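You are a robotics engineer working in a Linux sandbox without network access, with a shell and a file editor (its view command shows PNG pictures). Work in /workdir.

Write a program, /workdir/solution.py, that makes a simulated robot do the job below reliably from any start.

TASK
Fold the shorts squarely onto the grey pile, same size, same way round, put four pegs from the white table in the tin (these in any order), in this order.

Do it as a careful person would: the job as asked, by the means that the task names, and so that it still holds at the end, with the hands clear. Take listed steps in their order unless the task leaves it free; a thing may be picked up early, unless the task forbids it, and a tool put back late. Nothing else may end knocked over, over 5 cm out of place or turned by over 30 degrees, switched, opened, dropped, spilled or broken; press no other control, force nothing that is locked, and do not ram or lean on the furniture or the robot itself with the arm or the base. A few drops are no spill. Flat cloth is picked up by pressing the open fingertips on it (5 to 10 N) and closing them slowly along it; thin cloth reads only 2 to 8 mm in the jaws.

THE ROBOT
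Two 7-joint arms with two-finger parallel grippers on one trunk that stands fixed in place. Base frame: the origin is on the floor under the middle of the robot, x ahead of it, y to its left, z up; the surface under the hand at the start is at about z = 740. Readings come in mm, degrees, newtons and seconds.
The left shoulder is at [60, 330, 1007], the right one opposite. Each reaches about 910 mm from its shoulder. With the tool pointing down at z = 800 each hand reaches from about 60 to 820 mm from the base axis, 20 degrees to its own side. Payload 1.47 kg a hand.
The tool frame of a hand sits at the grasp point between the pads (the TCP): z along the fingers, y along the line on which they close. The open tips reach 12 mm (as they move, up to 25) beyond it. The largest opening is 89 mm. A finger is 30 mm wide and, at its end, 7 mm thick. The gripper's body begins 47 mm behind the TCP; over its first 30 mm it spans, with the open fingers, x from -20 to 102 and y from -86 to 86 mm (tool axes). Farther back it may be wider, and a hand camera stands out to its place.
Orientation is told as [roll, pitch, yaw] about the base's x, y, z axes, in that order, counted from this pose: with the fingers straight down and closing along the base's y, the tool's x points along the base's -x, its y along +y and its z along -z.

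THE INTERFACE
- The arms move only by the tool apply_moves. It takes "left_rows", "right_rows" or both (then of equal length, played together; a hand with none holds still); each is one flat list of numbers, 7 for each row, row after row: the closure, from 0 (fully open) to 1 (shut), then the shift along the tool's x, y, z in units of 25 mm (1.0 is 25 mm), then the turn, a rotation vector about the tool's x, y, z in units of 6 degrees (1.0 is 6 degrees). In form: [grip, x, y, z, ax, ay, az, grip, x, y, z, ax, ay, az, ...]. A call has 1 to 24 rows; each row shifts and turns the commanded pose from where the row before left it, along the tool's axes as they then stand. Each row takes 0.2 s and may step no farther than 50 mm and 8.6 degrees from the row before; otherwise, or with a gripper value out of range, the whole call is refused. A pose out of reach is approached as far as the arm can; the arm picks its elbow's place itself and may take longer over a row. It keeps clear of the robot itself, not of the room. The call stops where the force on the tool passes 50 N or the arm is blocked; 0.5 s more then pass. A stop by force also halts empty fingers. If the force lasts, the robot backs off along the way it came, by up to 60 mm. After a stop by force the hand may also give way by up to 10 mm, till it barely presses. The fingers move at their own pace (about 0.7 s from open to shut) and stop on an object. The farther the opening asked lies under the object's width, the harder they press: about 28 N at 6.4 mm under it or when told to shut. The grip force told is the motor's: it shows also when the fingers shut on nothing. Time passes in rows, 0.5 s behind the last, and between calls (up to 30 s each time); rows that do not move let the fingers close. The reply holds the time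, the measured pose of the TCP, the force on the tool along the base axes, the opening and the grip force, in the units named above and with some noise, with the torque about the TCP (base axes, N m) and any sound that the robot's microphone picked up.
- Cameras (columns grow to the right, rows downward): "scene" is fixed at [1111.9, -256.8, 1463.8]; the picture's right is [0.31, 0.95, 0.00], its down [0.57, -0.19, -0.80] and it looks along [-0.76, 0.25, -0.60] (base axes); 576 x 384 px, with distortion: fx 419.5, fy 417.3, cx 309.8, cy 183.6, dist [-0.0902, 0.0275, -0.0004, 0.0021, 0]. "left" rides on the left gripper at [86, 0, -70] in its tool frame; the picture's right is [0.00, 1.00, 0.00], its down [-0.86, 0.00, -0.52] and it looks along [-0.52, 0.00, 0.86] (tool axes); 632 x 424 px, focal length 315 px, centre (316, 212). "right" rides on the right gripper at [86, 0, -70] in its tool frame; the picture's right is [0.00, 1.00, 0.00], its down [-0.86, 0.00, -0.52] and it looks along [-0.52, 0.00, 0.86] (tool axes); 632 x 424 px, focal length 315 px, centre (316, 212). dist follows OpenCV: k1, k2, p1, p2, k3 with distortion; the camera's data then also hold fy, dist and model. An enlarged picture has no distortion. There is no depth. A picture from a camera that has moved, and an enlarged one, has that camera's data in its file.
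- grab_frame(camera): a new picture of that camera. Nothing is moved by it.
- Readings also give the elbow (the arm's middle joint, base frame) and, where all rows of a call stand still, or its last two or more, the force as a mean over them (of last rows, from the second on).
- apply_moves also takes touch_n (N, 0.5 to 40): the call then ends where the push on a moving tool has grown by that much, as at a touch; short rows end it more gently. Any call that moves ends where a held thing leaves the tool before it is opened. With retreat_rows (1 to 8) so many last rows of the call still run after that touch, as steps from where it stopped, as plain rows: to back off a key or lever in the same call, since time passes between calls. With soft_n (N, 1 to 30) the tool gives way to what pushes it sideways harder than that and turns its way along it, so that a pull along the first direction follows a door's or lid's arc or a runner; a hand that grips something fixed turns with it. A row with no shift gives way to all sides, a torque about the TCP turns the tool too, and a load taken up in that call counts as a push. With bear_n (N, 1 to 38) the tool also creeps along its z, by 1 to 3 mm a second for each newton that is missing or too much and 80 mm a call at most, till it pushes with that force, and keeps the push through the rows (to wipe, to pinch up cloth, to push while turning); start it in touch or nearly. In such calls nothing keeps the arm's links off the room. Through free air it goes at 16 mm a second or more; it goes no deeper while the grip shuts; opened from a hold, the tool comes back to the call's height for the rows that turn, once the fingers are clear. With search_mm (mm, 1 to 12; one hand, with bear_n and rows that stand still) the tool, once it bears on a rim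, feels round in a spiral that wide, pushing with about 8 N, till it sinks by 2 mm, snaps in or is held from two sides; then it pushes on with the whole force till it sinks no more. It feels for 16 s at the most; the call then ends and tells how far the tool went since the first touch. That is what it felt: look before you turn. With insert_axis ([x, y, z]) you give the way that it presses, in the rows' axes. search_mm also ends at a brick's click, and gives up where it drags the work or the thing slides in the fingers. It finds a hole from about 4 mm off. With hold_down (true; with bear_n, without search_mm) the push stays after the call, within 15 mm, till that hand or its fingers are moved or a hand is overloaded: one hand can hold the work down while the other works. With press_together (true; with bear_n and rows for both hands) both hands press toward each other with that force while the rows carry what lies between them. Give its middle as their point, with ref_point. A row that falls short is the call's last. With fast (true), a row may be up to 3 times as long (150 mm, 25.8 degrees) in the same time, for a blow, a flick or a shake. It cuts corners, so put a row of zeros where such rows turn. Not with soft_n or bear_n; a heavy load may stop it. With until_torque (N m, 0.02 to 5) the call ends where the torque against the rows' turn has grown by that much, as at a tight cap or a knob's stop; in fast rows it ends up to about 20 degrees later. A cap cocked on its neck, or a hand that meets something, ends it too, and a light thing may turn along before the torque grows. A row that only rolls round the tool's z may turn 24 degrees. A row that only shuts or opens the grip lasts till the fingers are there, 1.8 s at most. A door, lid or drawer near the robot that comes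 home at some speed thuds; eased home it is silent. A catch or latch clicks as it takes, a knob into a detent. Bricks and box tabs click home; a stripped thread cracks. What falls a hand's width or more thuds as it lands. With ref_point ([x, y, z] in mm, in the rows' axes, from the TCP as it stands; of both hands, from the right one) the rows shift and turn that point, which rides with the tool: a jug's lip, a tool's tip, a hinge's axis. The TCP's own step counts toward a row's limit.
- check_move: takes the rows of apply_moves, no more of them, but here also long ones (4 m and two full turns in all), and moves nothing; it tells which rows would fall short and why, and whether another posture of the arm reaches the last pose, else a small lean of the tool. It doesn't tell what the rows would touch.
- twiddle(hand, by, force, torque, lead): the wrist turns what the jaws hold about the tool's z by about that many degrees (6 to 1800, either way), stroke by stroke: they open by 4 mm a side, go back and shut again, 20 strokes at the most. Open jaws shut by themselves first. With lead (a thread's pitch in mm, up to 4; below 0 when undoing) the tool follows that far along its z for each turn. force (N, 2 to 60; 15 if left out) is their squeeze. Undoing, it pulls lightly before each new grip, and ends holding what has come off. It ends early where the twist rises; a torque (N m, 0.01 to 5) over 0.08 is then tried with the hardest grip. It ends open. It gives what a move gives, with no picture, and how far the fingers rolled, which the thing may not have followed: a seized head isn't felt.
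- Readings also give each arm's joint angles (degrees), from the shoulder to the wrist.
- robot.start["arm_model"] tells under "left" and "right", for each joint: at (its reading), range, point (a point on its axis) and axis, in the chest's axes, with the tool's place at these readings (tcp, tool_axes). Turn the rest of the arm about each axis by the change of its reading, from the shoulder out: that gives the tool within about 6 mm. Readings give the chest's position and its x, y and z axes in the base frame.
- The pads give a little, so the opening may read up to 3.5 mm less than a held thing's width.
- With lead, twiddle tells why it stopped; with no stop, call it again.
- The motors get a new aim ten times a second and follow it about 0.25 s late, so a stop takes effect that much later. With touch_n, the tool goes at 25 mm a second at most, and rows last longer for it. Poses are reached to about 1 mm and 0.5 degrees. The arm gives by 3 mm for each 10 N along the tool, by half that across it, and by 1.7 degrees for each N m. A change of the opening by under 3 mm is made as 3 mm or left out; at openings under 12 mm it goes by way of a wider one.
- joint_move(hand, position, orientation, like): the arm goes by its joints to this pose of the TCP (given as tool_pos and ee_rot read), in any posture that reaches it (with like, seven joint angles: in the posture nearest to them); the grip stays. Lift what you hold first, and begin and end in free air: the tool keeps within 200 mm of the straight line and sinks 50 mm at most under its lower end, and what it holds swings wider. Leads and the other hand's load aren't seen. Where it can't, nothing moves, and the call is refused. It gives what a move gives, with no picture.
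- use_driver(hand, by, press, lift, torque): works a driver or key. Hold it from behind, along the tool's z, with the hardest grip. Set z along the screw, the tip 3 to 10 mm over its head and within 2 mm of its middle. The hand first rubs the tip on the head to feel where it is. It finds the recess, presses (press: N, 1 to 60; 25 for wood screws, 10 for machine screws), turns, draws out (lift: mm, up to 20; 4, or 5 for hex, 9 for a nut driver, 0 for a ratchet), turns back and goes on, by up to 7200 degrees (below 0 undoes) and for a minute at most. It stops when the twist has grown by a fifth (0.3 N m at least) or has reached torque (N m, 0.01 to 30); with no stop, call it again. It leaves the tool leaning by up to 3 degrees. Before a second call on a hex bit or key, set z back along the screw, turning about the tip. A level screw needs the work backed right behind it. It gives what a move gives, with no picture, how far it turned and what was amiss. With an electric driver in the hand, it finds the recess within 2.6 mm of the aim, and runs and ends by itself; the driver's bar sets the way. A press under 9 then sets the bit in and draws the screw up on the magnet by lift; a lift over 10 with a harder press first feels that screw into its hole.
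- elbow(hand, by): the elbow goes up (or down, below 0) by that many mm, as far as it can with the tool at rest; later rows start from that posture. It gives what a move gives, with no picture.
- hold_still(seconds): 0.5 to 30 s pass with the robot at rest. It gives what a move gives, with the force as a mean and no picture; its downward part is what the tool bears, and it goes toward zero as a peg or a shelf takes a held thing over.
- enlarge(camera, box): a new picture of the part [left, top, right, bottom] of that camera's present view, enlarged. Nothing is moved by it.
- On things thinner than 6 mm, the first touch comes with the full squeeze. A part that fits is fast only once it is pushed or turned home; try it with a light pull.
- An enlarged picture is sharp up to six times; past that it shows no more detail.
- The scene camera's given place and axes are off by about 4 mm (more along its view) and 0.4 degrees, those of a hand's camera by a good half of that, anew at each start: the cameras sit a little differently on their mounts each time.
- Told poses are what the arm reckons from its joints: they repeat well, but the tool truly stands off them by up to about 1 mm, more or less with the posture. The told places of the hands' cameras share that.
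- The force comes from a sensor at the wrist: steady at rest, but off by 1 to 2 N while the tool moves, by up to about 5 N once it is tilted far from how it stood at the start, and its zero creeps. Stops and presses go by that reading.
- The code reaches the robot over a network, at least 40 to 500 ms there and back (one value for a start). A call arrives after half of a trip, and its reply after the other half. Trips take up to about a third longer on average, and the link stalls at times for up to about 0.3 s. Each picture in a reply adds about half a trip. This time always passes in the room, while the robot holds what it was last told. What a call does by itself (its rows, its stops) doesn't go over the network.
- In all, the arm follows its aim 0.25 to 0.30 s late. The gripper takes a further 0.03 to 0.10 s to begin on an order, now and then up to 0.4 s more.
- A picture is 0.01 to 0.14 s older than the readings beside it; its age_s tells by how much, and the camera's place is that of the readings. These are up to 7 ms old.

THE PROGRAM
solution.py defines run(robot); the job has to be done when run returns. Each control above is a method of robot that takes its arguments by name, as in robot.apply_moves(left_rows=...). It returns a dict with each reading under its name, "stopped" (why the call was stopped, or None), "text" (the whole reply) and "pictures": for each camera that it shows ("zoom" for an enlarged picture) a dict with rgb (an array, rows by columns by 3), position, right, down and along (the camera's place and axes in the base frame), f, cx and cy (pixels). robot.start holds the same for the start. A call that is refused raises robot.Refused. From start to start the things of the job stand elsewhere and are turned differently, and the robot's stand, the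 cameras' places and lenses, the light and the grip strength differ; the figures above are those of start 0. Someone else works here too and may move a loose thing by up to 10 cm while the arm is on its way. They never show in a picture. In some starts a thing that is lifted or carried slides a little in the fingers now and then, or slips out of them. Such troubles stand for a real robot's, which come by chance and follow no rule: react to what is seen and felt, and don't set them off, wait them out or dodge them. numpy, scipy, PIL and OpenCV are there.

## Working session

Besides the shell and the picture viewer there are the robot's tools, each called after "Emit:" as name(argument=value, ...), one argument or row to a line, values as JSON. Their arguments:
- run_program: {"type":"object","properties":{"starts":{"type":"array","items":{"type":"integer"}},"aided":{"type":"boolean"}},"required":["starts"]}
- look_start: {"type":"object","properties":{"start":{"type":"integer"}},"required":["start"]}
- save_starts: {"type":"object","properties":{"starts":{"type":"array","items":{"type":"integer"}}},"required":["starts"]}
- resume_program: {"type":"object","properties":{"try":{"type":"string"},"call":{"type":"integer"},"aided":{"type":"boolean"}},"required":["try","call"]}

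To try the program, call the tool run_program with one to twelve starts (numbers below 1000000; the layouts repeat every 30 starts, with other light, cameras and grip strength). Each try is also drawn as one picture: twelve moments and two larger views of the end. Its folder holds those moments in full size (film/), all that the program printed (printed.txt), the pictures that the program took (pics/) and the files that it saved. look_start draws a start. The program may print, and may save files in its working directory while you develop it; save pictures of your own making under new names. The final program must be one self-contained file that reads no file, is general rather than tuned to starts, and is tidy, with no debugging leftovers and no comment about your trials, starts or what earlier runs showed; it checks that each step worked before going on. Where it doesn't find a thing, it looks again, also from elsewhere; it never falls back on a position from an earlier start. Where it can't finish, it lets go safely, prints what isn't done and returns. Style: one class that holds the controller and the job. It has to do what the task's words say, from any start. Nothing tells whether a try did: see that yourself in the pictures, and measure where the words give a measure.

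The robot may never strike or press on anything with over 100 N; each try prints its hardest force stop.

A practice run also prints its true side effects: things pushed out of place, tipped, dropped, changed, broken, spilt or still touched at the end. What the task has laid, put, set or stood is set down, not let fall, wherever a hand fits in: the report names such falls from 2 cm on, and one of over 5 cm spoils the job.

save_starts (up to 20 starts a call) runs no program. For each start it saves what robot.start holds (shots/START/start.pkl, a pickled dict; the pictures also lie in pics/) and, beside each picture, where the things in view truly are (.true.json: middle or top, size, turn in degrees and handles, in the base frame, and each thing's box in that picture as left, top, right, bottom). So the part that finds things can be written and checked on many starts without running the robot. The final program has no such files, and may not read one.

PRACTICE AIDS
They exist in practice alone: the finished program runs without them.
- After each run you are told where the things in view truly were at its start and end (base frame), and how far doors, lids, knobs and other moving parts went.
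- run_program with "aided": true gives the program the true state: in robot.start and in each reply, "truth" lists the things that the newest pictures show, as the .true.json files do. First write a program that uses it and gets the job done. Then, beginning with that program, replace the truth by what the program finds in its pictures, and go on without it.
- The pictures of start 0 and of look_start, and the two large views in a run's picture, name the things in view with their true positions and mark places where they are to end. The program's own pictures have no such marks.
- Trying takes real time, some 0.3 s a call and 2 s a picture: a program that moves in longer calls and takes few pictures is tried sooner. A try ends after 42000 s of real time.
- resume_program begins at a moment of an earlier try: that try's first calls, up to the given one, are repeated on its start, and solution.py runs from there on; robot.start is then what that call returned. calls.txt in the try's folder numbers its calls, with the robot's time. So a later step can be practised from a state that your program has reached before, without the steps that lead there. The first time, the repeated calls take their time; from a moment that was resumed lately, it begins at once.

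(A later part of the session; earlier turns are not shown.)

```bash
cd /workdir; for s in 62 33 24 17; do echo == $s; sed -n '1,/scan/p' runs/018_start$s/log.txt | grep  "pic\|T folded\|find_pile\|fold_onto\|take_crease" | cut -c1-250 ; done
```

```text
== 62
[3] survey pic left
      T folded [516.0, -395.0, 765.0] -89.0 0
      T folded [522.0, -389.0, 749.0] -91.0 0
[4] survey pic right
      T folded [516.0, -395.0, 765.0] -89.0 0
      T folded [522.0, -389.0, 749.0] -91.0 0
[14] fold_lengthwise>peek pic left
      T folded [516.0, -395.0, 765.0] -89.0 0
      T folded [522.0, -389.0, 748.0] -91.0 0
[15] fold_lengthwise>peek pic right
      T folded [516.0, -395.0, 765.0] -89.0 0
      T folded [522.0, -389.0, 748.0] -91.0 0
[17] fold_onto_pile>measure_for_pile JM t=45.0  | r [542,-365,1073] f=[0,0,0] gap=24.0 q=[-4,2,11,95,-22,86,99]
[18] fold_onto_pile>measure_for_pile JM t=47.8  | l [514,-44,1073] f=[0,-1,1] gap=24.3 q=[2,14,36,86,10,70,-56]
[19] fold_onto_pile>measure_for_pile t=49.4  | l [515,-44,1073] f=[0,-1,0] gap=89.0 q=[2,14,36,86,10,70,-56] | r [542,-364,1073] f=[0,0,0] gap=89.0 q=[-4,2,11,95,-22,86,99]
[20] fold_onto_pile>measure_for_pile pic left
      T folded [516.0, -395.0, 765.0] -89.0 0
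      T folded [522.0, -389.0, 748.0] -91.0 0
[21] fold_onto_pile>measure_for_pile pic right
      T folded [516.0, -395.0, 765.0] -89.0 0
      T folded [522.0, -389.0, 748.0] -91.0 0
   = find_pile {'centre': [517.5, -390.2], 'yaw': 0.8, 'size': [272.0, 310.0], 'score': 0.6}
[22] fold_onto_pile>take_crease>pinch t=53.6  | l [488,57,781] f=[0,0,0] gap=78.1 q=[8,22,26,119,-14,41,-47] | r [493,-179,781] f=[0,0,0] gap=78.1 q=[3,13,16,131,-6,37,113]
[23] fold_onto_pile>take_crease>pinch t=55.0  | l [488,58,750] f=[0,0,0] gap=78.1 q=[10,26,24,120,-17,37,-44] | r [491,-178,750] f=[1,-1,0] gap=78.1 q=[4,18,15,131,-8,32,114]
[24] fold_onto_pile>take_crease>pinch t=56.6  | l [488,58,736] f=[-1,0,2] gap=78.1 q=[10,28,23,120,-18,36,-44] | r [491,-178,737] f=[0,0,2] gap=78.1 q=[4,20,14,131,-9,30,115]
[25] fold_onto_pile>take_crease>pinch t=58.9 stopped in row 4 (left hand): the held thing left the tool; the commanded pose is now the  | l [490,56,742] f=[0,0,2] gap=54.1 q=[10,27,23,120,-18,36,-44] | r [493,-177,743] f=[-1,0,5] gap=44.8 q=[4,19,15,
[26] fold_onto_pile>take_crease>pinch t=62.5  | l [491,56,746] f=[1,-1,9] gap=9.3 q=[10,27,23,119,-18,36,-44] | r [492,-177,745] f=[-2,1,9] gap=9.3 q=[4,18,15,131,-8,31,114]
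   = take_crease 25.0
[27] fold_onto_pile t=65.6  | l [491,96,1048] f=[0,0,-2] gap=8.0 q=[1,3,28,96,-2,82,-59] | r [491,-136,1049] f=[0,1,-1] gap=8.3 q=[7,-1,17,100,0,81,113]
[28] fold_onto_pile t=68.8  | l [542,-260,1038] f=[1,-7,-2] gap=8.0 q=[39,46,28,47,-23,65,-30] | r [546,-501,1042] f=[0,7,0] gap=8.3 q=[-14,7,-6,92,1,81,69]
[29] fold_onto_pile pic left
      T folded [533.0, -381.0, 764.0] -97.0 0
      T folded [539.0, -376.0, 748.0] -100.0 0
[30] fold_onto_pile pic right
      T folded [533.0, -381.0, 764.0] -97.0 0
      T folded [539.0, -376.0, 748.0] -100.0 0
   = find_pile {'centre': [531.5, -385.2], 'yaw': -7.3, 'size': [272.0, 310.0], 'score': 0.6}
[31] fold_onto_pile t=72.6  | l [675,-266,1031] f=[0,-11,-1] gap=7.7 q=[33,54,26,46,-28,37,-40] | r [653,-502,1045] f=[0,9,-1] gap=8.3 q=[-12,32,-6,55,2,92,78]
[32] fold_onto_pile t=76.5  | l [454,-250,797] f=[0,-7,1] gap=7.7 q=[42,60,28,54,-25,70,-31] | r [420,-488,793] f=[2,7,0] gap=8.3 q=[-14,0,-10,144,0,35,74]
[33] fold_onto_pile>peek pic left
      T folded [533.0, -381.0, 764.0] -97.0 0
      T folded [539.0, -376.0, 748.0] -100.0 0
[34] fold_onto_pile t=79.3  | l [406,-241,875] f=[0,0,0] gap=32.3 q=[42,47,30,64,-22,74,-28] | r [370,-483,873] f=[0,0,0] gap=32.3 q=[-16,-19,-10,148,-4,50,75]
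[36] misfit pic right
      T folded [533.0, -381.0, 764.0] -97.0 0
      T folded [539.0, -376.0, 748.0] -100.0 0
== 33
[3] survey pic left
      T folded [516.0, -345.0, 765.0] -89.0 0
      T folded [522.0, -339.0, 749.0] -91.0 0
[4] survey pic right
      T folded [516.0, -345.0, 765.0] -89.0 0
      T folded [522.0, -339.0, 749.0] -91.0 0
[14] fold_lengthwise>peek pic left
      T folded [516.0, -345.0, 765.0] -89.0 0
      T folded [522.0, -339.0, 748.0] -91.0 0
[15] fold_lengthwise>peek pic right
      T folded [516.0, -346.0, 765.0] -89.0 0
      T folded [522.0, -339.0, 748.0] -91.0 0
[17] fold_onto_pile>measure_for_pile JM t=41.4  | r [553,-316,1073] f=[0,0,0] gap=24.4 q=[-14,6,28,90,-24,90,105]
[18] fold_onto_pile>measure_for_pile JM t=44.2  | l [520,5,1072] f=[0,0,0] gap=24.4 q=[-4,9,36,91,14,71,-63]
[19] fold_onto_pile>measure_for_pile t=45.5  | l [521,4,1073] f=[0,0,0] gap=88.8 q=[-4,10,36,90,14,71,-63] | r [553,-315,1073] f=[0,0,0] gap=88.8 q=[-14,6,28,90,-24,90,105]
[20] fold_onto_pile>measure_for_pile pic left
      T folded [516.0, -346.0, 765.0] -89.0 0
      T folded [522.0, -339.0, 748.0] -91.0 0
[21] fold_onto_pile>measure_for_pile pic right
      T folded [516.0, -346.0, 765.0] -89.0 0
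      T folded [522.0, -339.0, 748.0] -91.0 0
   = find_pile {'centre': [518.0, -345.3], 'yaw': 1.3, 'size': [272.0, 310.0], 'score': 0.6}
[22] fold_onto_pile>take_crease>pinch t=48.8  | l [475,65,781] f=[0,0,0] gap=77.6 q=[6,20,27,123,-14,40,-43] | r [489,-132,781] f=[0,0,0] gap=78.0 q=[-5,17,30,127,-14,39,120]
[23] fold_onto_pile>take_crease>pinch t=50.0  | l [475,67,750] f=[0,0,0] gap=77.6 q=[7,24,25,123,-17,36,-41] | r [490,-134,751] f=[0,0,1] gap=78.0 q=[-4,21,28,128,-17,34,123]
[24] fold_onto_pile>take_crease>pinch t=51.5  | l [475,67,740] f=[0,0,1] gap=78.0 q=[8,25,25,123,-18,35,-41] | r [490,-134,737] f=[0,0,3] gap=78.4 q=[-2,23,26,128,-19,32,124]
[25] fold_onto_pile>take_crease>pinch t=56.9  | l [477,67,747] f=[1,-1,10] gap=12.0 q=[7,24,25,123,-18,35,-41] | r [490,-133,745] f=[-1,-1,8] gap=11.6 q=[-3,22,27,128,-18,33,123]
   = take_crease 24.7
[26] fold_onto_pile t=60.1  | l [476,106,1049] f=[0,0,-1] gap=10.8 q=[-1,-1,29,100,0,82,-58] | r [487,-93,1049] f=[0,0,-1] gap=10.8 q=[-1,2,31,97,-1,81,116]
[27] fold_onto_pile t=64.2  | l [543,-211,1039] f=[0,-1,-1] gap=10.4 q=[35,44,31,48,-23,74,-31] | r [547,-425,1042] f=[0,1,-1] gap=10.8 q=[-19,3,8,97,-1,80,78]
[28] fold_onto_pile pic left
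      T folded [528.0, -333.0, 764.0] -96.0 0
      T folded [534.0, -328.0, 748.0] -98.0 0
[29] fold_onto_pile pic right
      T folded [528.0, -333.0, 764.0] -96.0 0
      T folded [534.0, -328.0, 748.0] -98.0 0
   = find_pile {'centre': [529.0, -338.3], 'yaw': -5.0, 'size': [272.0, 310.0], 'score': 0.8}
[30] fold_onto_pile t=67.8  | l [670,-217,1034] f=[0,-2,-2] gap=10.4 q=[30,50,29,47,-28,50,-42] | r [648,-430,1037] f=[0,2,0] gap=8.4 q=[-18,26,13,67,-5,88,88]
[31] fold_onto_pile t=71.5  | l [442,-206,794] f=[1,-1,1] gap=10.4 q=[34,50,31,74,-26,63,-27] | r [424,-410,794] f=[1,0,1] gap=8.8 q=[-22,-3,10,148,1,35,83]
[32] fold_onto_pile>peek pic left
      T folded [528.0, -333.0, 764.0] -96.0 0
      T folded [534.0, -328.0, 748.0] -98.0 0
[33] fold_onto_pile t=74.1  | l [396,-202,873] f=[0,1,0] gap=32.1 q=[34,39,34,79,-23,68,-25] | r [379,-407,874] f=[0,0,0] gap=31.6 q=[-21,-23,8,151,4,52,79]
[35] misfit pic right
      T folded [528.0, -333.0, 764.0] -96.0 0
      T folded [534.0, -328.0, 748.0] -98.0 0
== 24
[3] survey pic left
      T folded [466.0, -295.0, 765.0] -89.0 0
      T folded [472.0, -289.0, 749.0] -91.0 0
[4] survey pic right
      T folded [466.0, -295.0, 765.0] -89.0 0
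      T folded [472.0, -289.0, 749.0] -91.0 0
[14] fold_lengthwise>peek pic left
      T folded [466.0, -295.0, 765.0] -89.0 0
      T folded [472.0, -289.0, 748.0] -91.0 0
[15] fold_lengthwise>peek pic right
      T folded [466.0, -295.0, 765.0] -89.0 0
      T folded [472.0, -289.0, 748.0] -91.0 0
[17] fold_onto_pile>measure_for_pile JM t=39.9  | r [497,-263,1072] f=[0,0,-1] gap=24.1 q=[12,-2,8,99,-20,91,111]
[18] fold_onto_pile>measure_for_pile JM t=42.9  | l [465,57,1073] f=[0,0,0] gap=24.5 q=[18,-7,7,107,22,72,-71]
[19] fold_onto_pile>measure_for_pile t=44.4  | l [465,57,1073] f=[0,0,0] gap=88.7 q=[18,-6,7,107,22,72,-71] | r [497,-263,1072] f=[0,0,0] gap=88.7 q=[12,-2,8,99,-20,91,111]
[20] fold_onto_pile>measure_for_pile pic left
      T folded [466.0, -295.0, 765.0] -89.0 0
      T folded [472.0, -289.0, 748.0] -91.0 0
[21] fold_onto_pile>measure_for_pile pic right
      T folded [466.0, -295.0, 765.0] -89.0 0
      T folded [472.0, -289.0, 748.0] -91.0 0
   = find_pile {'centre': [468.5, -294.4], 'yaw': 0.8, 'size': [272.0, 310.0], 'score': 0.5}
[22] fold_onto_pile>take_crease>pinch t=48.1  | l [434,132,781] f=[0,0,0] gap=79.2 q=[18,7,10,138,-3,35,-52] | r [463,-76,782] f=[0,0,-1] gap=77.5 q=[18,16,14,126,-6,38,119]
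[23] fold_onto_pile>take_crease>pinch t=49.8  | l [433,132,750] f=[0,0,0] gap=76.5 q=[22,12,6,139,-2,29,-52] | r [462,-77,750] f=[0,0,0] gap=77.5 q=[19,20,13,127,-8,34,120]
[24] fold_onto_pile>take_crease>pinch t=51.2  | l [434,132,738] f=[-1,0,3] gap=76.5 q=[22,14,5,139,-3,27,-52] | r [462,-76,736] f=[-1,0,4] gap=77.9 q=[19,22,12,127,-9,32,121]
[25] fold_onto_pile>take_crease>pinch t=56.0  | l [436,131,746] f=[2,-1,9] gap=11.6 q=[22,13,6,139,-2,28,-53] | r [463,-74,745] f=[-2,0,11] gap=10.5 q=[20,21,12,127,-9,32,121]
   = take_crease 25.0
[26] fold_onto_pile t=59.7  | l [430,169,1049] f=[0,-1,-1] gap=8.5 q=[18,-14,5,114,1,81,-60] | r [458,-38,1047] f=[0,1,-1] gap=9.9 q=[21,3,16,96,0,81,119]
[27] fold_onto_pile t=62.9  | l [493,-167,1039] f=[0,-1,-2] gap=8.5 q=[41,40,17,47,-12,89,-36] | r [496,-382,1041] f=[0,2,-2] gap=9.5 q=[1,-8,-7,109,-1,79,83]
[28] fold_onto_pile pic left
      T folded [478.0, -286.0, 764.0] -95.0 0
      T folded [484.0, -280.0, 748.0] -97.0 0
[29] fold_onto_pile pic right
      T folded [478.0, -286.0, 764.0] -95.0 0
      T folded [484.0, -280.0, 748.0] -97.0 0
   = find_pile {'centre': [477.5, -293.4], 'yaw': -4.6, 'size': [272.0, 310.0], 'score': 0.5}
[30] fold_onto_pile t=66.3  | l [616,-170,1036] f=[0,-3,-2] gap=8.5 q=[34,42,17,51,-13,65,-47] | r [598,-390,1037] f=[0,3,-1] gap=9.5 q=[0,13,-8,86,2,82,87]
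[31] fold_onto_pile t=70.0  | l [390,-163,795] f=[1,-2,1] gap=8.5 q=[41,34,19,96,-14,51,-30] | r [373,-375,795] f=[1,1,0] gap=9.5 q=[-1,-13,-8,158,-3,36,89]
[32] fold_onto_pile>peek pic left
      T folded [478.0, -286.0, 764.0] -95.0 0
      T folded [484.0, -280.0, 748.0] -97.0 0
[33] fold_onto_pile t=72.5  | l [340,-159,874] f=[0,0,0] gap=32.3 q=[41,23,22,100,-10,59,-28] | r [321,-370,874] f=[0,0,-1] gap=32.0 q=[-3,-37,-6,161,-4,58,89]
[35] misfit pic right
      T folded [478.0, -286.0, 764.0] -95.0 0
      T folded [484.0, -280.0, 748.0] -97.0 0
== 17
[3] survey pic left
      T folded [574.0, -502.0, 764.0] -89.0 0
      T folded [579.0, -495.0, 748.0] -92.0 0
[4] survey pic right
      T folded [574.0, -502.0, 764.0] -89.0 0
      T folded [579.0, -495.0, 748.0] -92.0 0
[14] fold_lengthwise>peek pic left
      T folded [574.0, -502.0, 764.0] -89.0 0
      T folded [579.0, -495.0, 748.0] -92.0 0
[15] fold_lengthwise>peek pic right
      T folded [574.0, -502.0, 764.0] -89.0 0
      T folded [579.0, -495.0, 748.0] -92.0 0
[17] fold_onto_pile>measure_for_pile JM t=41.4  | r [593,-463,1073] f=[0,0,0] gap=24.0 q=[-26,13,25,83,-27,85,90]
[18] fold_onto_pile>measure_for_pile JM t=43.9  | l [564,-143,1072] f=[0,0,0] gap=24.0 q=[25,36,24,54,2,75,-47]
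[19] fold_onto_pile>measure_for_pile t=45.4  | l [564,-144,1072] f=[0,0,0] gap=88.9 q=[25,36,24,53,2,75,-48] | r [593,-463,1073] f=[0,0,0] gap=88.4 q=[-26,13,25,84,-27,85,90]
[20] fold_onto_pile>measure_for_pile pic left
      T folded [574.0, -502.0, 764.0] -89.0 0
      T folded [579.0, -495.0, 748.0] -92.0 0
[21] fold_onto_pile>measure_for_pile pic right
      T folded [574.0, -502.0, 764.0] -89.0 0
      T folded [579.0, -495.0, 748.0] -92.0 0
   = find_pile {'centre': [575.0, -501.3], 'yaw': 0.8, 'size': [272.0, 310.0], 'score': 0.5}
[22] fold_onto_pile>take_crease>pinch t=48.9  | l [529,-54,781] f=[0,0,0] gap=79.2 q=[27,38,15,93,-12,51,-41] | r [538,-279,781] f=[0,0,0] gap=77.2 q=[-24,19,30,125,-15,39,105]
[23] fold_onto_pile>take_crease>pinch t=50.5  | l [529,-55,749] f=[0,0,0] gap=77.2 q=[28,41,14,93,-13,48,-41] | r [537,-278,750] f=[0,0,0] gap=77.2 q=[-22,23,28,126,-18,35,107]
[24] fold_onto_pile>take_crease>pinch t=52.0  | l [530,-55,737] f=[0,0,2] gap=77.7 q=[28,42,14,93,-13,46,-40] | r [538,-278,736] f=[-1,0,4] gap=77.7 q=[-20,25,26,126,-20,34,108]
[25] fold_onto_pile>take_crease>pinch t=56.9  | l [532,-57,744] f=[1,-2,8] gap=9.9 q=[28,42,14,92,-13,47,-41] | r [541,-278,745] f=[1,1,10] gap=11.2 q=[-21,24,27,125,-19,34,107]
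   = take_crease 25.0
[26] fold_onto_pile t=60.1  | l [531,-17,1046] f=[0,-1,-2] gap=9.7 q=[24,25,18,68,-8,89,-47] | r [538,-238,1048] f=[0,1,-1] gap=11.2 q=[-19,2,31,98,-1,81,100]
[27] fold_onto_pile t=63.2  | l [593,-336,1034] f=[1,-5,0] gap=7.7 q=[44,53,16,46,-12,37,-24] | r [630,-548,1072] f=[-1,5,-2] gap=10.8 q=[-31,28,21,60,-18,90,67]
[28] fold_onto_pile pic left
      T folded [574.0, -502.0, 764.0] -89.0 0
      T folded [579.0, -495.0, 748.0] -92.0 0
[29] fold_onto_pile pic right
      T folded [574.0, -502.0, 764.0] -89.0 0
      T folded [579.0, -495.0, 748.0] -92.0 0
   = find_pile {'centre': [566.0, -498.3], 'yaw': 0.6, 'size': [272.0, 310.0], 'score': 0.5}
[30] fold_onto_pile t=66.5  | l [654,-283,1012] f=[2,-4,0] gap=7.7 q=[37,54,17,48,-7,35,-19] | r [735,-471,1101] f=[-2,4,-3] gap=10.3 q=[-16,33,20,54,-33,78,67]
[31] fold_onto_pile t=70.4  | l [467,-367,790] f=[1,-6,0] gap=7.7 q=[54,66,13,49,-16,41,-23] | r [471,-602,795] f=[1,6,0] gap=10.8 q=[-53,17,20,123,-9,41,62]
[32] fold_onto_pile>peek pic left
      T folded [574.0, -502.0, 764.0] -89.0 0
      T folded [579.0, -495.0, 748.0] -92.0 0
[33] fold_onto_pile t=72.8  | l [418,-365,867] f=[0,0,0] gap=31.9 q=[56,53,13,60,-16,44,-18] | r [419,-605,874] f=[0,0,0] gap=31.9 q=[-57,2,19,127,-1,51,52]
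[35] misfit pic right
      T folded [574.0, -502.0, 764.0] -89.0 0
      T folded [579.0, -495.0, 748.0] -92.0 0
```

```bash
cd /workdir; cat tmp/v.sh; cat dev/show.py; cat tmp/g.py; grep -h "= measure_for_pile" runs/018_start*/log.txt; ls runs/018_start*/log.txt
```

```text
cd /workdir; python dev/show.py $1 'o:measure_for_pile_left#0' rel=1 box=-40,530,-380,60 h=330 asp=0.77 z=752 cols=6; cp tmp/a.png tmp/a1.png; python dev/show.py $1 'o:misfit' rel=1 box=70,500,-690,-260 h=381 asp=1 z=778 cols=4; python -c "
import cv2,numpy as np
cv2.imwrite('/workdir/tmp/a.png',np.vstack([cv2.imread('/workdir/tmp/a1.png'),cv2.imread('/workdir/tmp/a.png')]))"; python tmp/g.py $1
import sys,glob,os,pickle,re; sys.path.insert(0,'/workdir/dev')
from vis import *
# usage: show.py run_prefix names... ; name 'o:x' = ortho; 'x#k' = k-th match of x*.pkl (default last)
pre=sys.argv[1]; names=[a for a in sys.argv[2:] if '=' not in a]; opt=dict(a.split('=') for a in sys.argv[2:] if '=' in a)
H=int(opt.get('h',300)); Wd=int(H*float(opt.get('asp',1.5)))
box=[float(v) for v in opt.get('box','200,850,-600,375').split(',')]
dirs=sorted(glob.glob(f'/workdir/runs/{pre}*'),key=lambda d:int(d.split('start')[-1].split('_')[0]))
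if 'only' in opt: dirs=[d for d in dirs if d.split('start')[-1] in opt['only'].split(',')]
rows=[]
for d in dirs:
    row=[]
    for n in names:
        o=n.startswith('o:'); nm=n.split(':')[-1]; k=-1
        if '#' in nm: nm,k=nm.split('#'); k=int(k)
        fs=sorted(glob.glob(f"{d}/{nm}*.pkl"),key=lambda f:int((re.findall(r'_(\d+)\.pkl',f) or [0])[0]))
        im=np.zeros((H,Wd,3),np.uint8)
        if fs and -len(fs)<=k<len(fs):
            p=pickle.load(open(fs[k],'rb'))[0]
            if o:
                b=list(box)
                if 'rel' in opt:
                    _,xh,yc=np.loadtxt('/workdir/tmp/lay.txt')[int(d.split('start')[-1])%30]; b=[b[0]+xh,b[1]+xh,b[2]+yc,b[3]+yc]
                res=max((b[1]-b[0])/H,(b[3]-b[2])/Wd)
                a=ortho(p,*b,float(opt.get('z',750)),res)[:H,:Wd]; im[:a.shape[0],:a.shape[1]]=a
            else: im=cv2.resize(cv2.cvtColor(p['rgb'],cv2.COLOR_RGB2BGR),(Wd,H),interpolation=cv2.INTER_AREA)
        cv2.putText(im,d.split('start')[-1]+' '+n,(30,H-8),0,0.5,(0,255,0),1)
        row.append(im)
    rows.append(row)
if 'cols' in opt:
    c=int(opt['cols']); al=[i for r in rows for i in r]
    while len(al)%c: al.append(al[0]*0)
    rows=[al[i:i+c] for i in range(0,len(al),c)]
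cv2.imwrite('/workdir/tmp/a.png',np.vstack([np.hstack(r) for r in rows]))
import sys,glob,re,numpy as np
lay=np.loadtxt('/workdir/tmp/lay.txt')
for d in sorted(glob.glob(f'/workdir/runs/{sys.argv[1]}*'),key=lambda d:int(d.split('start')[-1])):
    s=int(d.split('start')[-1]); L=open(d+'/log.txt').read().split('\n')
    f=next((i for i,l in enumerate(L) if re.search(r'\] fold_lengthwise t=',l)),None)
    if f is None: print(s,'no fold'); continue
    T0=[eval(re.search(r'(\[\[.*?\]\])',l).group(1)) for l in L[:f] if 'T shorts' in l][-1]
    g={}
    for l in L[:f]:
        if 'take_edge>pinch' in l:
            for h,p,gap in re.findall(r'\| ([lr]) (\[.*?\]) f=.*? gap=([0-9.]+)',l): g[h]=(eval(p),float(gap))
    n=sum('take_edge>pinch' in l for l in L[:f])//4
    cg=[l for l in L if '= corner_grip' in l][-1].split('[')[1]
    T=[l for i,l in enumerate(L) if 'T shorts' in l and 'measure_for_pile' in L[i-1]]
    T1=np.array(eval(re.search(r'(\[\[.*?\]\])',T[0]).group(1))) if T else np.zeros((4,3))
    print(s,L[0].split(' ',2)[2].replace("'",'').replace(', f1: 1',''),'n',n,'ang',cg,'R',(np.array(g['r'][0])-T0[0])[:2],g['r'][1],'L',(np.array(g['l'][0])-T0[3])[:2],g['l'][1],'| hem up-low',(T1[0]-T1[1])[:2],'waist',(T1[3]-T1[2])[:2],'low moved',(T1[1]-T0[1])[:2],(T1[2]-T0[2])[:2])
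   = measure_for_pile {'centre': [464.5, -82.8], 'yaw': 0.5, 'size': [481.4, 312.4]}
   = measure_for_pile {'centre': [562.3, -182.4], 'yaw': 2.1, 'size': [483.5, 308.6]}
   = measure_for_pile {'centre': [471.9, -35.3], 'yaw': 0.9, 'size': [485.4, 316.2]}
   = measure_for_pile {'centre': [565.7, -34.6], 'yaw': 0.8, 'size': [492.4, 310.3]}
   = measure_for_pile {'centre': [566.5, 16.8], 'yaw': 1.8, 'size': [487.6, 297.3]}
   = measure_for_pile {'centre': [514.8, -174.6], 'yaw': 1.6, 'size': [485.7, 320.1]}
   = measure_for_pile {'centre': [462.3, 21.2], 'yaw': 7.9, 'size': [512.7, 277.4]}
   = measure_for_pile {'centre': [465.9, 11.8], 'yaw': 1.6, 'size': [498.2, 300.7]}
   = measure_for_pile {'centre': [501.4, -47.3], 'yaw': 4.1, 'size': [503.2, 280.8]}
   = measure_for_pile {'centre': [518.0, -78.3], 'yaw': 0.9, 'size': [484.5, 322.3]}
   = measure_for_pile {'centre': [516.8, -83.0], 'yaw': -0.8, 'size': [486.4, 328.2]}
   = measure_for_pile {'centre': [515.1, -94.7], 'yaw': 3.8, 'size': [491.7, 285.5]}
runs/018_start14/log.txt
runs/018_start17/log.txt
runs/018_start20/log.txt
runs/018_start21/log.txt
runs/018_start22/log.txt
runs/018_start23/log.txt
runs/018_start24/log.txt
runs/018_start27/log.txt
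runs/018_start33/log.txt
runs/018_start62/log.txt
runs/018_start8/log.txt
runs/018_start92/log.txt
```

```bash
cd /workdir; python dev/show.py 018 only=24,33,92,22,21,27 'o:measure_for_pile_left#0' rel=1 box=-40,530,-380,60 h=620 asp=0.77 z=752 cols=3
```

```text
(no output)
```

View /workdir/tmp/a.png

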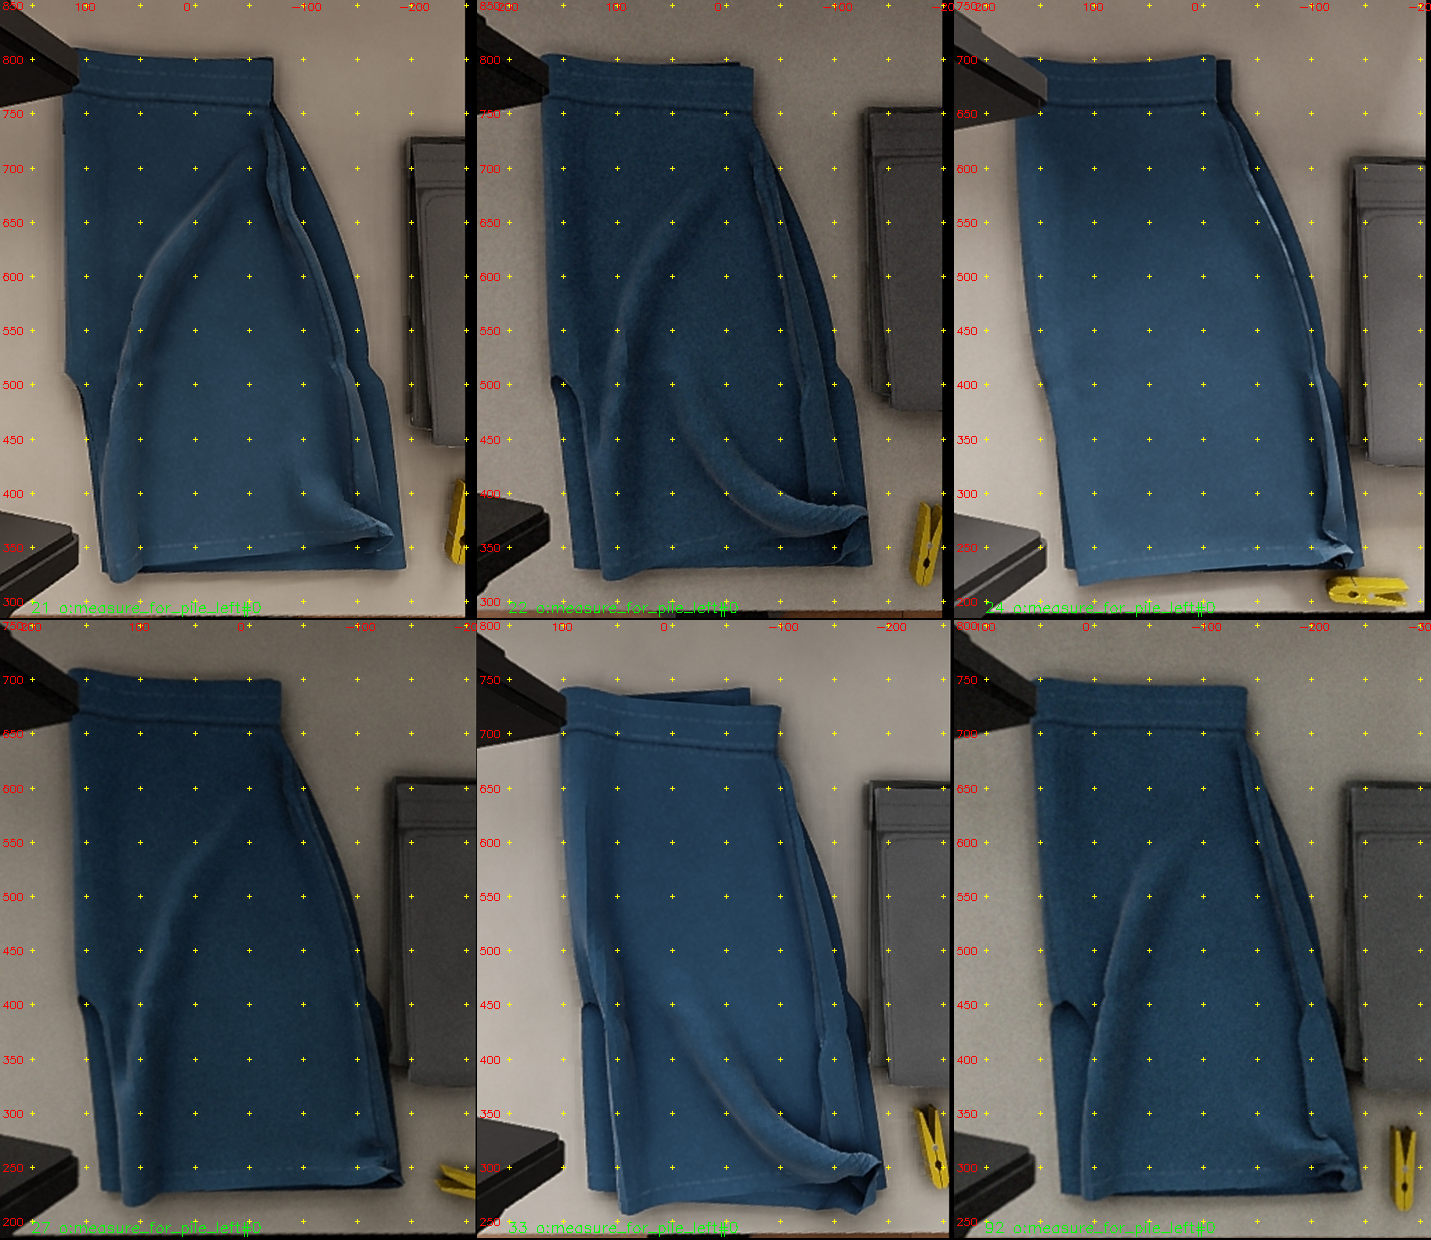

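```bash
cd /workdir; ls runs | cut -d_ -f1 | sort | uniq -c | tr '\n' ' '; sed -i 's/,(T1\[2\]-T0\[2\])\[:2\])/,(T1[2]-T0[2])[:2],"top",T[0].split()[-1] if T else 0)/' tmp/g.py; for r in 012 013 014 015 016 017 018; do echo "#### $r"; python tmp/g.py $r 2>&1 | cut -c1-230 | sed 's/  */ /g; s/low moved.*top/top/'; done
```

```text
      1 003       1 004       3 005       9 006      12 007      10 008      10 009      10 010      12 011      12 012      12 014      12 015      12 016      12 017      12 018 #### 012
Traceback (most recent call last):
 File "/workdir/tmp/g.py", line 16, in <module>
 print(s,L[0].split(' ',2)[2].replace("'",'').replace(', f1: 1',''),'n',n,'ang',cg,'R',(np.array(g['r'][0])-T0[0])[:2],g['r'][1],'L',(np.array(g['l'][0])-T0[3])[:2],g['l'][1],'| hem up-low',(T1[0]-T1[1])[:2],'waist',(T1[3]-T1[2
 ~^^^^^
KeyError: 'r'
#### 013
#### 014
Traceback (most recent call last):
 File "/workdir/tmp/g.py", line 16, in <module>
 print(s,L[0].split(' ',2)[2].replace("'",'').replace(', f1: 1',''),'n',n,'ang',cg,'R',(np.array(g['r'][0])-T0[0])[:2],g['r'][1],'L',(np.array(g['l'][0])-T0[3])[:2],g['l'][1],'| hem up-low',(T1[0]-T1[1])[:2],'waist',(T1[3]-T1[2
 ~^^^^^
KeyError: 'r'
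#### 015
0 {pin: axis} n 1 ang 55, 38, R [ 23 -22] 2.4 L [-91 1] 5.2 | hem up-low [29 30] waist [-8 36] top 764.0
9 {d: 35} n 1 ang 65, 40, R [ 25 -20] 2.8 L [-89 2] 5.2 | hem up-low [21 18] waist [-13 18] top 766.0
11 {} n 1 ang 75, 48, R [ 27 -15] 2.7 L [-88 8] 6.8 | hem up-low [15 33] waist [-10 39] top 767.0
14 {pin: axis, d: 15} n 1 ang 85, 38, R [ 20 -20] 2.9 L [-91 -1] 4.1 | hem up-low [ 8 23] waist [-17 1] top 771.0
17 {d: 15} n 1 ang 45, 40, R [ 27 -10] 3.3 L [-89 8] 4.0 | hem up-low [12 23] waist [-4 26] top 765.0
20 {} n 1 ang 95, 40, R [ 17 -10] 2.0 L [-93 2] 3.2 | hem up-low [12 14] waist [-15 12] top 769.0
22 {pin: axis, d: 35} n 1 ang 85, 42, R [ 26 -17] 2.3 L [-93 3] 5.0 | hem up-low [22 6] waist [-13 9] top 780.0
24 {} n 1 ang 95, 42, R [20 -8] 2.0 L [-92 8] 5.1 | hem up-low [-11 25] waist [-5 24] top 773.0
27 {d: 35} n 1 ang 95, 44, R [ 19 -15] 2.3 L [-91 1] 4.3 | hem up-low [-7 35] waist [-5 8] top 796.0
29 {} n 1 ang 75, 36, R [ 18 -24] 2.8 L [-94 -1] 3.2 | hem up-low [ 8 29] waist [ -6 -16] top 792.0
122 {} n 1 ang 75, 38, R [ 19 -19] 3.1 L [-93 5] 2.4 | hem up-low [-3 -6] waist [-17 -15] top 796.0
123 {d: 35} n 1 ang 85, 38, R [ 21 -19] 2.4 L [-93 4] 3.2 | hem up-low [16 29] waist [-8 26] top 770.0
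#### 016
2 {ar: -15, stops: (13, 15, 17)} n 1 ang 75, 36, R [ 21 -22] 4.5 L [-92 6] 6.6 | hem up-low [26 32] waist [-4 1] top 778.0
3 {ar: 20, al: 5, stops: (13, 15, 17)} n 1 ang 85, 38, R [ 17 -16] 4.0 L [-90 5] 6.4 | hem up-low [21 19] waist [-8 11] top 774.0
32 {stops: (13, 15, 17)} n 1 ang 75, 38, R [ 24 -21] 1.9 L [-89 5] 6.5 | hem up-low [23 18] waist [-12 22] top 770.0
33 {ar: -15} n 1 ang 85, 38, R [ 27 -21] 2.4 L [-93 9] 2.4 | hem up-low [40 28] waist [-12 -3] top 774.0
62 {ar: 20, al: 5} n 1 ang 75, 36, R [ 18 -22] 2.6 L [-95 6] 5.8 | hem up-low [17 19] waist [ -8 -14] top 773.0
63 {ar: 20, al: 5, sz: 0} n 1 ang 95, 36, R [14 -5] 1.6 L [-89 5] 3.5 | hem up-low [5 2] waist [-8 10] top 769.0
92 {ar: 20, al: 5, d: 10} n 1 ang 75, 36, R [ 24 -25] 3.2 L [-89 0] 3.2 | hem up-low [21 12] waist [-14 -15] top 766.0
93 {ar: 35, al: 15, sz: 0} n 1 ang 85, 38, R [ 25 -19] 2.7 L [-90 7] 5.7 | hem up-low [27 -2] waist [-8 0] top 769.0
122 {ar: 20, al: 5, d: 10, sz: 0} n 1 ang 75, 38, R [ 19 -17] 5.3 L [-93 7] 6.0 | hem up-low [7 9] waist [-10 2] top 771.0
123 {ar: 35, al: 15, d: 10} n 1 ang 85, 40, R [ 18 -20] 2.9 L [-93 3] 3.2 | hem up-low [23 14] waist [-8 -5] top 772.0
152 {ar: 20, al: 5, sz: 0} n 1 ang 75, 38, R [ 20 -17] 3.8 L [-92 4] 5.1 | hem up-low [21 11] waist [-14 18] top 768.0
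182 {ar: 35, al: 5, sz: 0} n 1 ang 75, 38, R [ 22 -20] 2.0 L [-91 6] 5.2 | hem up-low [ 8 -2] waist [-11 0] top 770.0
#### 017
2 {dr: 40, ar: 15} n 1 ang 75, 38, R [ 24 -22] 6.3 L [-94 3] 3.1 | hem up-low [20 9] waist [-9 -3] top 771.0
4 {dr: 25, dl: 10, al: 0} n 1 ang 85, 36, R [ 20 -18] 6.4 L [-89 3] 5.6 | hem up-low [ 9 23] waist [-13 9] top 766.0
14 {} n 1 ang 85, 38, R [ 19 -18] 3.6 L [-91 -2] 3.1 | hem up-low [33 8] waist [-15 -2] top 770.0
20 {} n 1 ang 95, 40, R [16 -9] 2.5 L [-92 2] 3.2 | hem up-low [16 29] waist [-12 -21] top 782.0
22 {} n 1 ang 85, 44, R [ 23 -16] 4.0 L [-92 0] 3.3 | hem up-low [ 7 -11] waist [-12 -19] top 768.0
27 {dr: 40, ar: 15} n 1 ang 95, 44, R [ 19 -16] 2.3 L [-91 2] 4.1 | hem up-low [-2 13] waist [-43 -84] top 786.0
29 {} n 1 ang 65, 40, R [ 22 -20] 2.8 L [-93 -1] 3.2 | hem up-low [26 -6] waist [-12 -7] top 766.0
33 {dr: 40, ar: 15} n 1 ang 85, 34, R [ 26 -20] 4.8 L [-93 10] 2.4 | hem up-low [21 12] waist [-14 -30] top 783.0
62 {} n 1 ang 75, 36, R [ 19 -20] 2.6 L [-92 7] 5.1 | hem up-low [17 32] waist [-15 22] top 771.0
92 {dr: 25, dl: 10, al: 0} n 1 ang 75, 36, R [ 23 -26] 3.7 L [-90 -1] 3.2 | hem up-low [17 24] waist [-11 -12] top 775.0
93 {dr: 25, dl: 10, al: 0} n 1 ang 85, 38, R [ 25 -20] 2.7 L [-92 9] 4.8 | hem up-low [24 2] waist [-8 7] top 767.0
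123 {} n 1 ang 85, 38, R [ 18 -19] 4.8 L [-91 7] 4.8 | hem up-low [18 -5] waist [-8 12] top 767.0
#### 018
8 {} n 1 ang 75, 38, R [ 22 -20] 4.0 L [-87 0] 3.3 | hem up-low [27 8] waist [-18 -6] top 770.0
14 {wr: 0.3, rel: ((20, 8), (50, 30), (50, 80))} n 1 ang 85, 38, R [ 20 -18] 7.7 L [-91 0] 3.1 | hem up-low [38 14] waist [-14 -3] top 771.0
17 {wr: 0.3, rel: ((20, 8), (50, 30), (50, 80))} n 1 ang 45, 40, R [ 27 -10] 2.9 L [-90 8] 4.0 | hem up-low [24 18] waist [-8 12] top 766.0
20 {} n 1 ang 95, 40, R [18 -9] 2.0 L [-94 2] 3.2 | hem up-low [19 1] waist [-18 -13] top 771.0
21 {wr: 0.3, rel: ((20, 8), (50, 30), (50, 80))} n 1 ang 75, 40, R [ 18 -21] 2.4 L [-92 0] 3.1 | hem up-low [36 31] waist [-13 1] top 776.0
22 {wr: 0.3, rel: ((20, 8), (50, 30), (50, 80))} n 1 ang 85, 44, R [ 24 -16] 2.3 L [-90 1] 4.0 | hem up-low [55 12] waist [-13 -12] top 779.0
23 {} n 1 ang 45, 40, R [ 25 -10] 2.5 L [-91 4] 3.9 | hem up-low [27 19] waist [-14 18] top 766.0
24 {wr: 0.3, rel: ((20, 8), (50, 30), (50, 80))} n 1 ang 95, 42, R [ 22 -10] 3.1 L [-93 8] 2.4 | hem up-low [26 19] waist [-6 17] top 771.0
27 {} n 1 ang 95, 44, R [ 20 -16] 2.3 L [-91 2] 4.1 | hem up-low [26 16] waist [-11 -6] top 773.0
33 {} n 1 ang 85, 38, R [ 27 -20] 2.4 L [-93 9] 6.9 | hem up-low [35 12] waist [-28 -24] top 778.0
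62 {wr: 0.3, rel: ((20, 8), (50, 30), (50, 80))} n 1 ang 75, 36, R [ 17 -21] 2.6 L [-92 6] 5.8 | hem up-low [29 22] waist [-13 23] top 768.0
92 {} n 1 ang 75, 36, R [ 25 -24] 2.3 L [-90 -2] 3.2 | hem up-low [31 28] waist [ -9 -16] top 774.0
```

```bash
cd /workdir; for d in runs/017* runs/018*; do echo -n "$d "; grep -A1 "misfit pic" $d/log.txt | tail -1; done; python - <<'E'
import pickle,glob
f=glob.glob('/workdir/runs/018_start14/misfit*.pkl')[0]
for t in pickle.load(open(f,'rb'))[1]:
    if 'shorts' in t['name']: print(t)
E
ls runs/018_start14/film
```

```text
runs/017_start123       T shorts [[569, -501, 772], [604, -493, 756], [667, -414, 772], [666, -395, 803]] [688.0, -218.0, 781.0] 808.0
runs/017_start14       T shorts [[518, -560, 773], [552, -560, 768], [613, -454, 775], [611, -449, 792]] [614.0, -259.0, 782.0] 808.0
runs/017_start2       T shorts [[554, -548, 773], [595, -551, 753], [665, -450, 775], [665, -441, 794]] [675.0, -255.0, 784.0] 807.0
runs/017_start20       T shorts [[524, -459, 774], [587, -471, 775], [618, -358, 776], [595, -391, 796]] [584.0, -196.0, 799.0] 808.0
runs/017_start22       T shorts [[676, -424, 776], [700, -426, 782], [751, -350, 773], [735, -369, 791]] [755.0, -177.0, 799.0] 805.0
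runs/017_start27       T shorts [[512, -437, 775], [546, -412, 780], [598, -280, 760], [559, -389, 795]] [578.0, -193.0, 790.0] 812.0
runs/017_start29       T shorts [[679, -542, 776], [724, -526, 766], [773, -428, 774], [769, -423, 791]] [763.0, -236.0, 790.0] 806.0
runs/017_start33       T shorts [[554, -478, 774], [590, -478, 788], [661, -402, 772], [640, -428, 796]] [678.0, -237.0, 799.0] 807.0
runs/017_start4       T shorts [[611, -482, 773], [653, -500, 758], [719, -408, 769], [704, -400, 802]] [713.0, -215.0, 788.0] 805.0
runs/017_start62       T shorts [[555, -512, 773], [608, -530, 753], [655, -475, 775], [649, -448, 801]] [680.0, -278.0, 776.0] 809.0
runs/017_start92       T shorts [[548, -520, 773], [594, -541, 756], [651, -440, 775], [638, -439, 806]] [651.0, -251.0, 789.0] 806.0
runs/017_start93       T shorts [[562, -496, 773], [594, -496, 772], [666, -409, 774], [665, -393, 798]] [683.0, -211.0, 779.0] 807.0
runs/018_start14       T shorts [[523, -547, 774], [555, -553, 760], [621, -460, 773], [618, -448, 791]] [619.0, -262.0, 780.0] 808.0
runs/018_start17       T shorts [[621, -630, 773], [655, -641, 768], [711, -555, 774], [705, -529, 800]] [707.0, -356.0, 779.0] 807.0
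runs/018_start20       T shorts [[548, -507, 782], [590, -489, 757], [617, -399, 775], [617, -387, 792]] [610.0, -203.0, 783.0] 806.0
runs/018_start21       T shorts [[630, -489, 784], [656, -511, 767], [719, -400, 774], [720, -380, 797]] [714.0, -201.0, 776.0] 811.0
runs/018_start22       T shorts [[641, -398, 773], [702, -441, 767], [752, -352, 773], [749, -351, 799]] [751.0, -161.0, 786.0] 812.0
runs/018_start23       T shorts [[599, -637, 771], [624, -649, 759], [682, -560, 770], [678, -528, 798]] [672.0, -361.0, 775.0] 809.0
runs/018_start24       T shorts [[494, -402, 777], [572, -418, 749], [597, -371, 776], [592, -355, 798]] [627.0, -176.0, 782.0] 812.0
runs/018_start27       T shorts [[497, -424, 774], [557, -430, 762], [612, -332, 774], [604, -336, 794]] [615.0, -145.0, 791.0] 818.0
runs/018_start33       T shorts [[565, -408, 774], [610, -465, 758], [672, -379, 775], [636, -408, 804]] [679.0, -219.0, 795.0] 813.0
runs/018_start62       T shorts [[568, -537, 769], [597, -561, 756], [660, -462, 775], [660, -430, 799]] [679.0, -264.0, 774.0] 816.0
runs/018_start8       T shorts [[571, -577, 762], [591, -587, 743], [669, -468, 770], [669, -451, 799]] [663.0, -270.0, 779.0] 808.0
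runs/018_start92       T shorts [[544, -502, 773], [612, -522, 766], [659, -448, 774], [647, -464, 792]] [677.0, -271.0, 793.0] 812.0
{'name': 'blue shorts', 'centre': [468.0, -396.0, 782.0], 'corners': [[355.0, -261.0, 797.0], [356.0, -536.0, 798.0], [555.0, -553.0, 760.0], [619.0, -262.0, 780.0]], 'top_z': 808.0, 'own_corners': [[523.0, -547.0, 774.0], [555.0, -553.0, 760.0], [621.0, -460.0, 773.0], [618.0, -448.0, 791.0]], 'lies_open': 0.31, 'neck': [619.0, -262.0, 780.0]}
{'name': 'folded grey shorts', 'centre': [477.0, -402.0, 764.0], 'size': [317.0, 278.0, 16.0], 'yaw': -88.0, 'tilt': 0, 'foot_top_z': [756.0, 772.0]}
{'name': 'folded grey shorts', 'centre': [482.0, -395.0, 748.0], 'size': [317.0, 278.0, 16.0], 'yaw': -91.0, 'tilt': 0, 'foot_top_z': [740.0, 756.0]}
00_0s.png
01_18s.png
02_40s.png
03_60s.png
04_86s.png
05_109s.png
06_140s.png
07_169s.png
08_212s.png
09_249s.png
10_309s.png
11_349s.png
```

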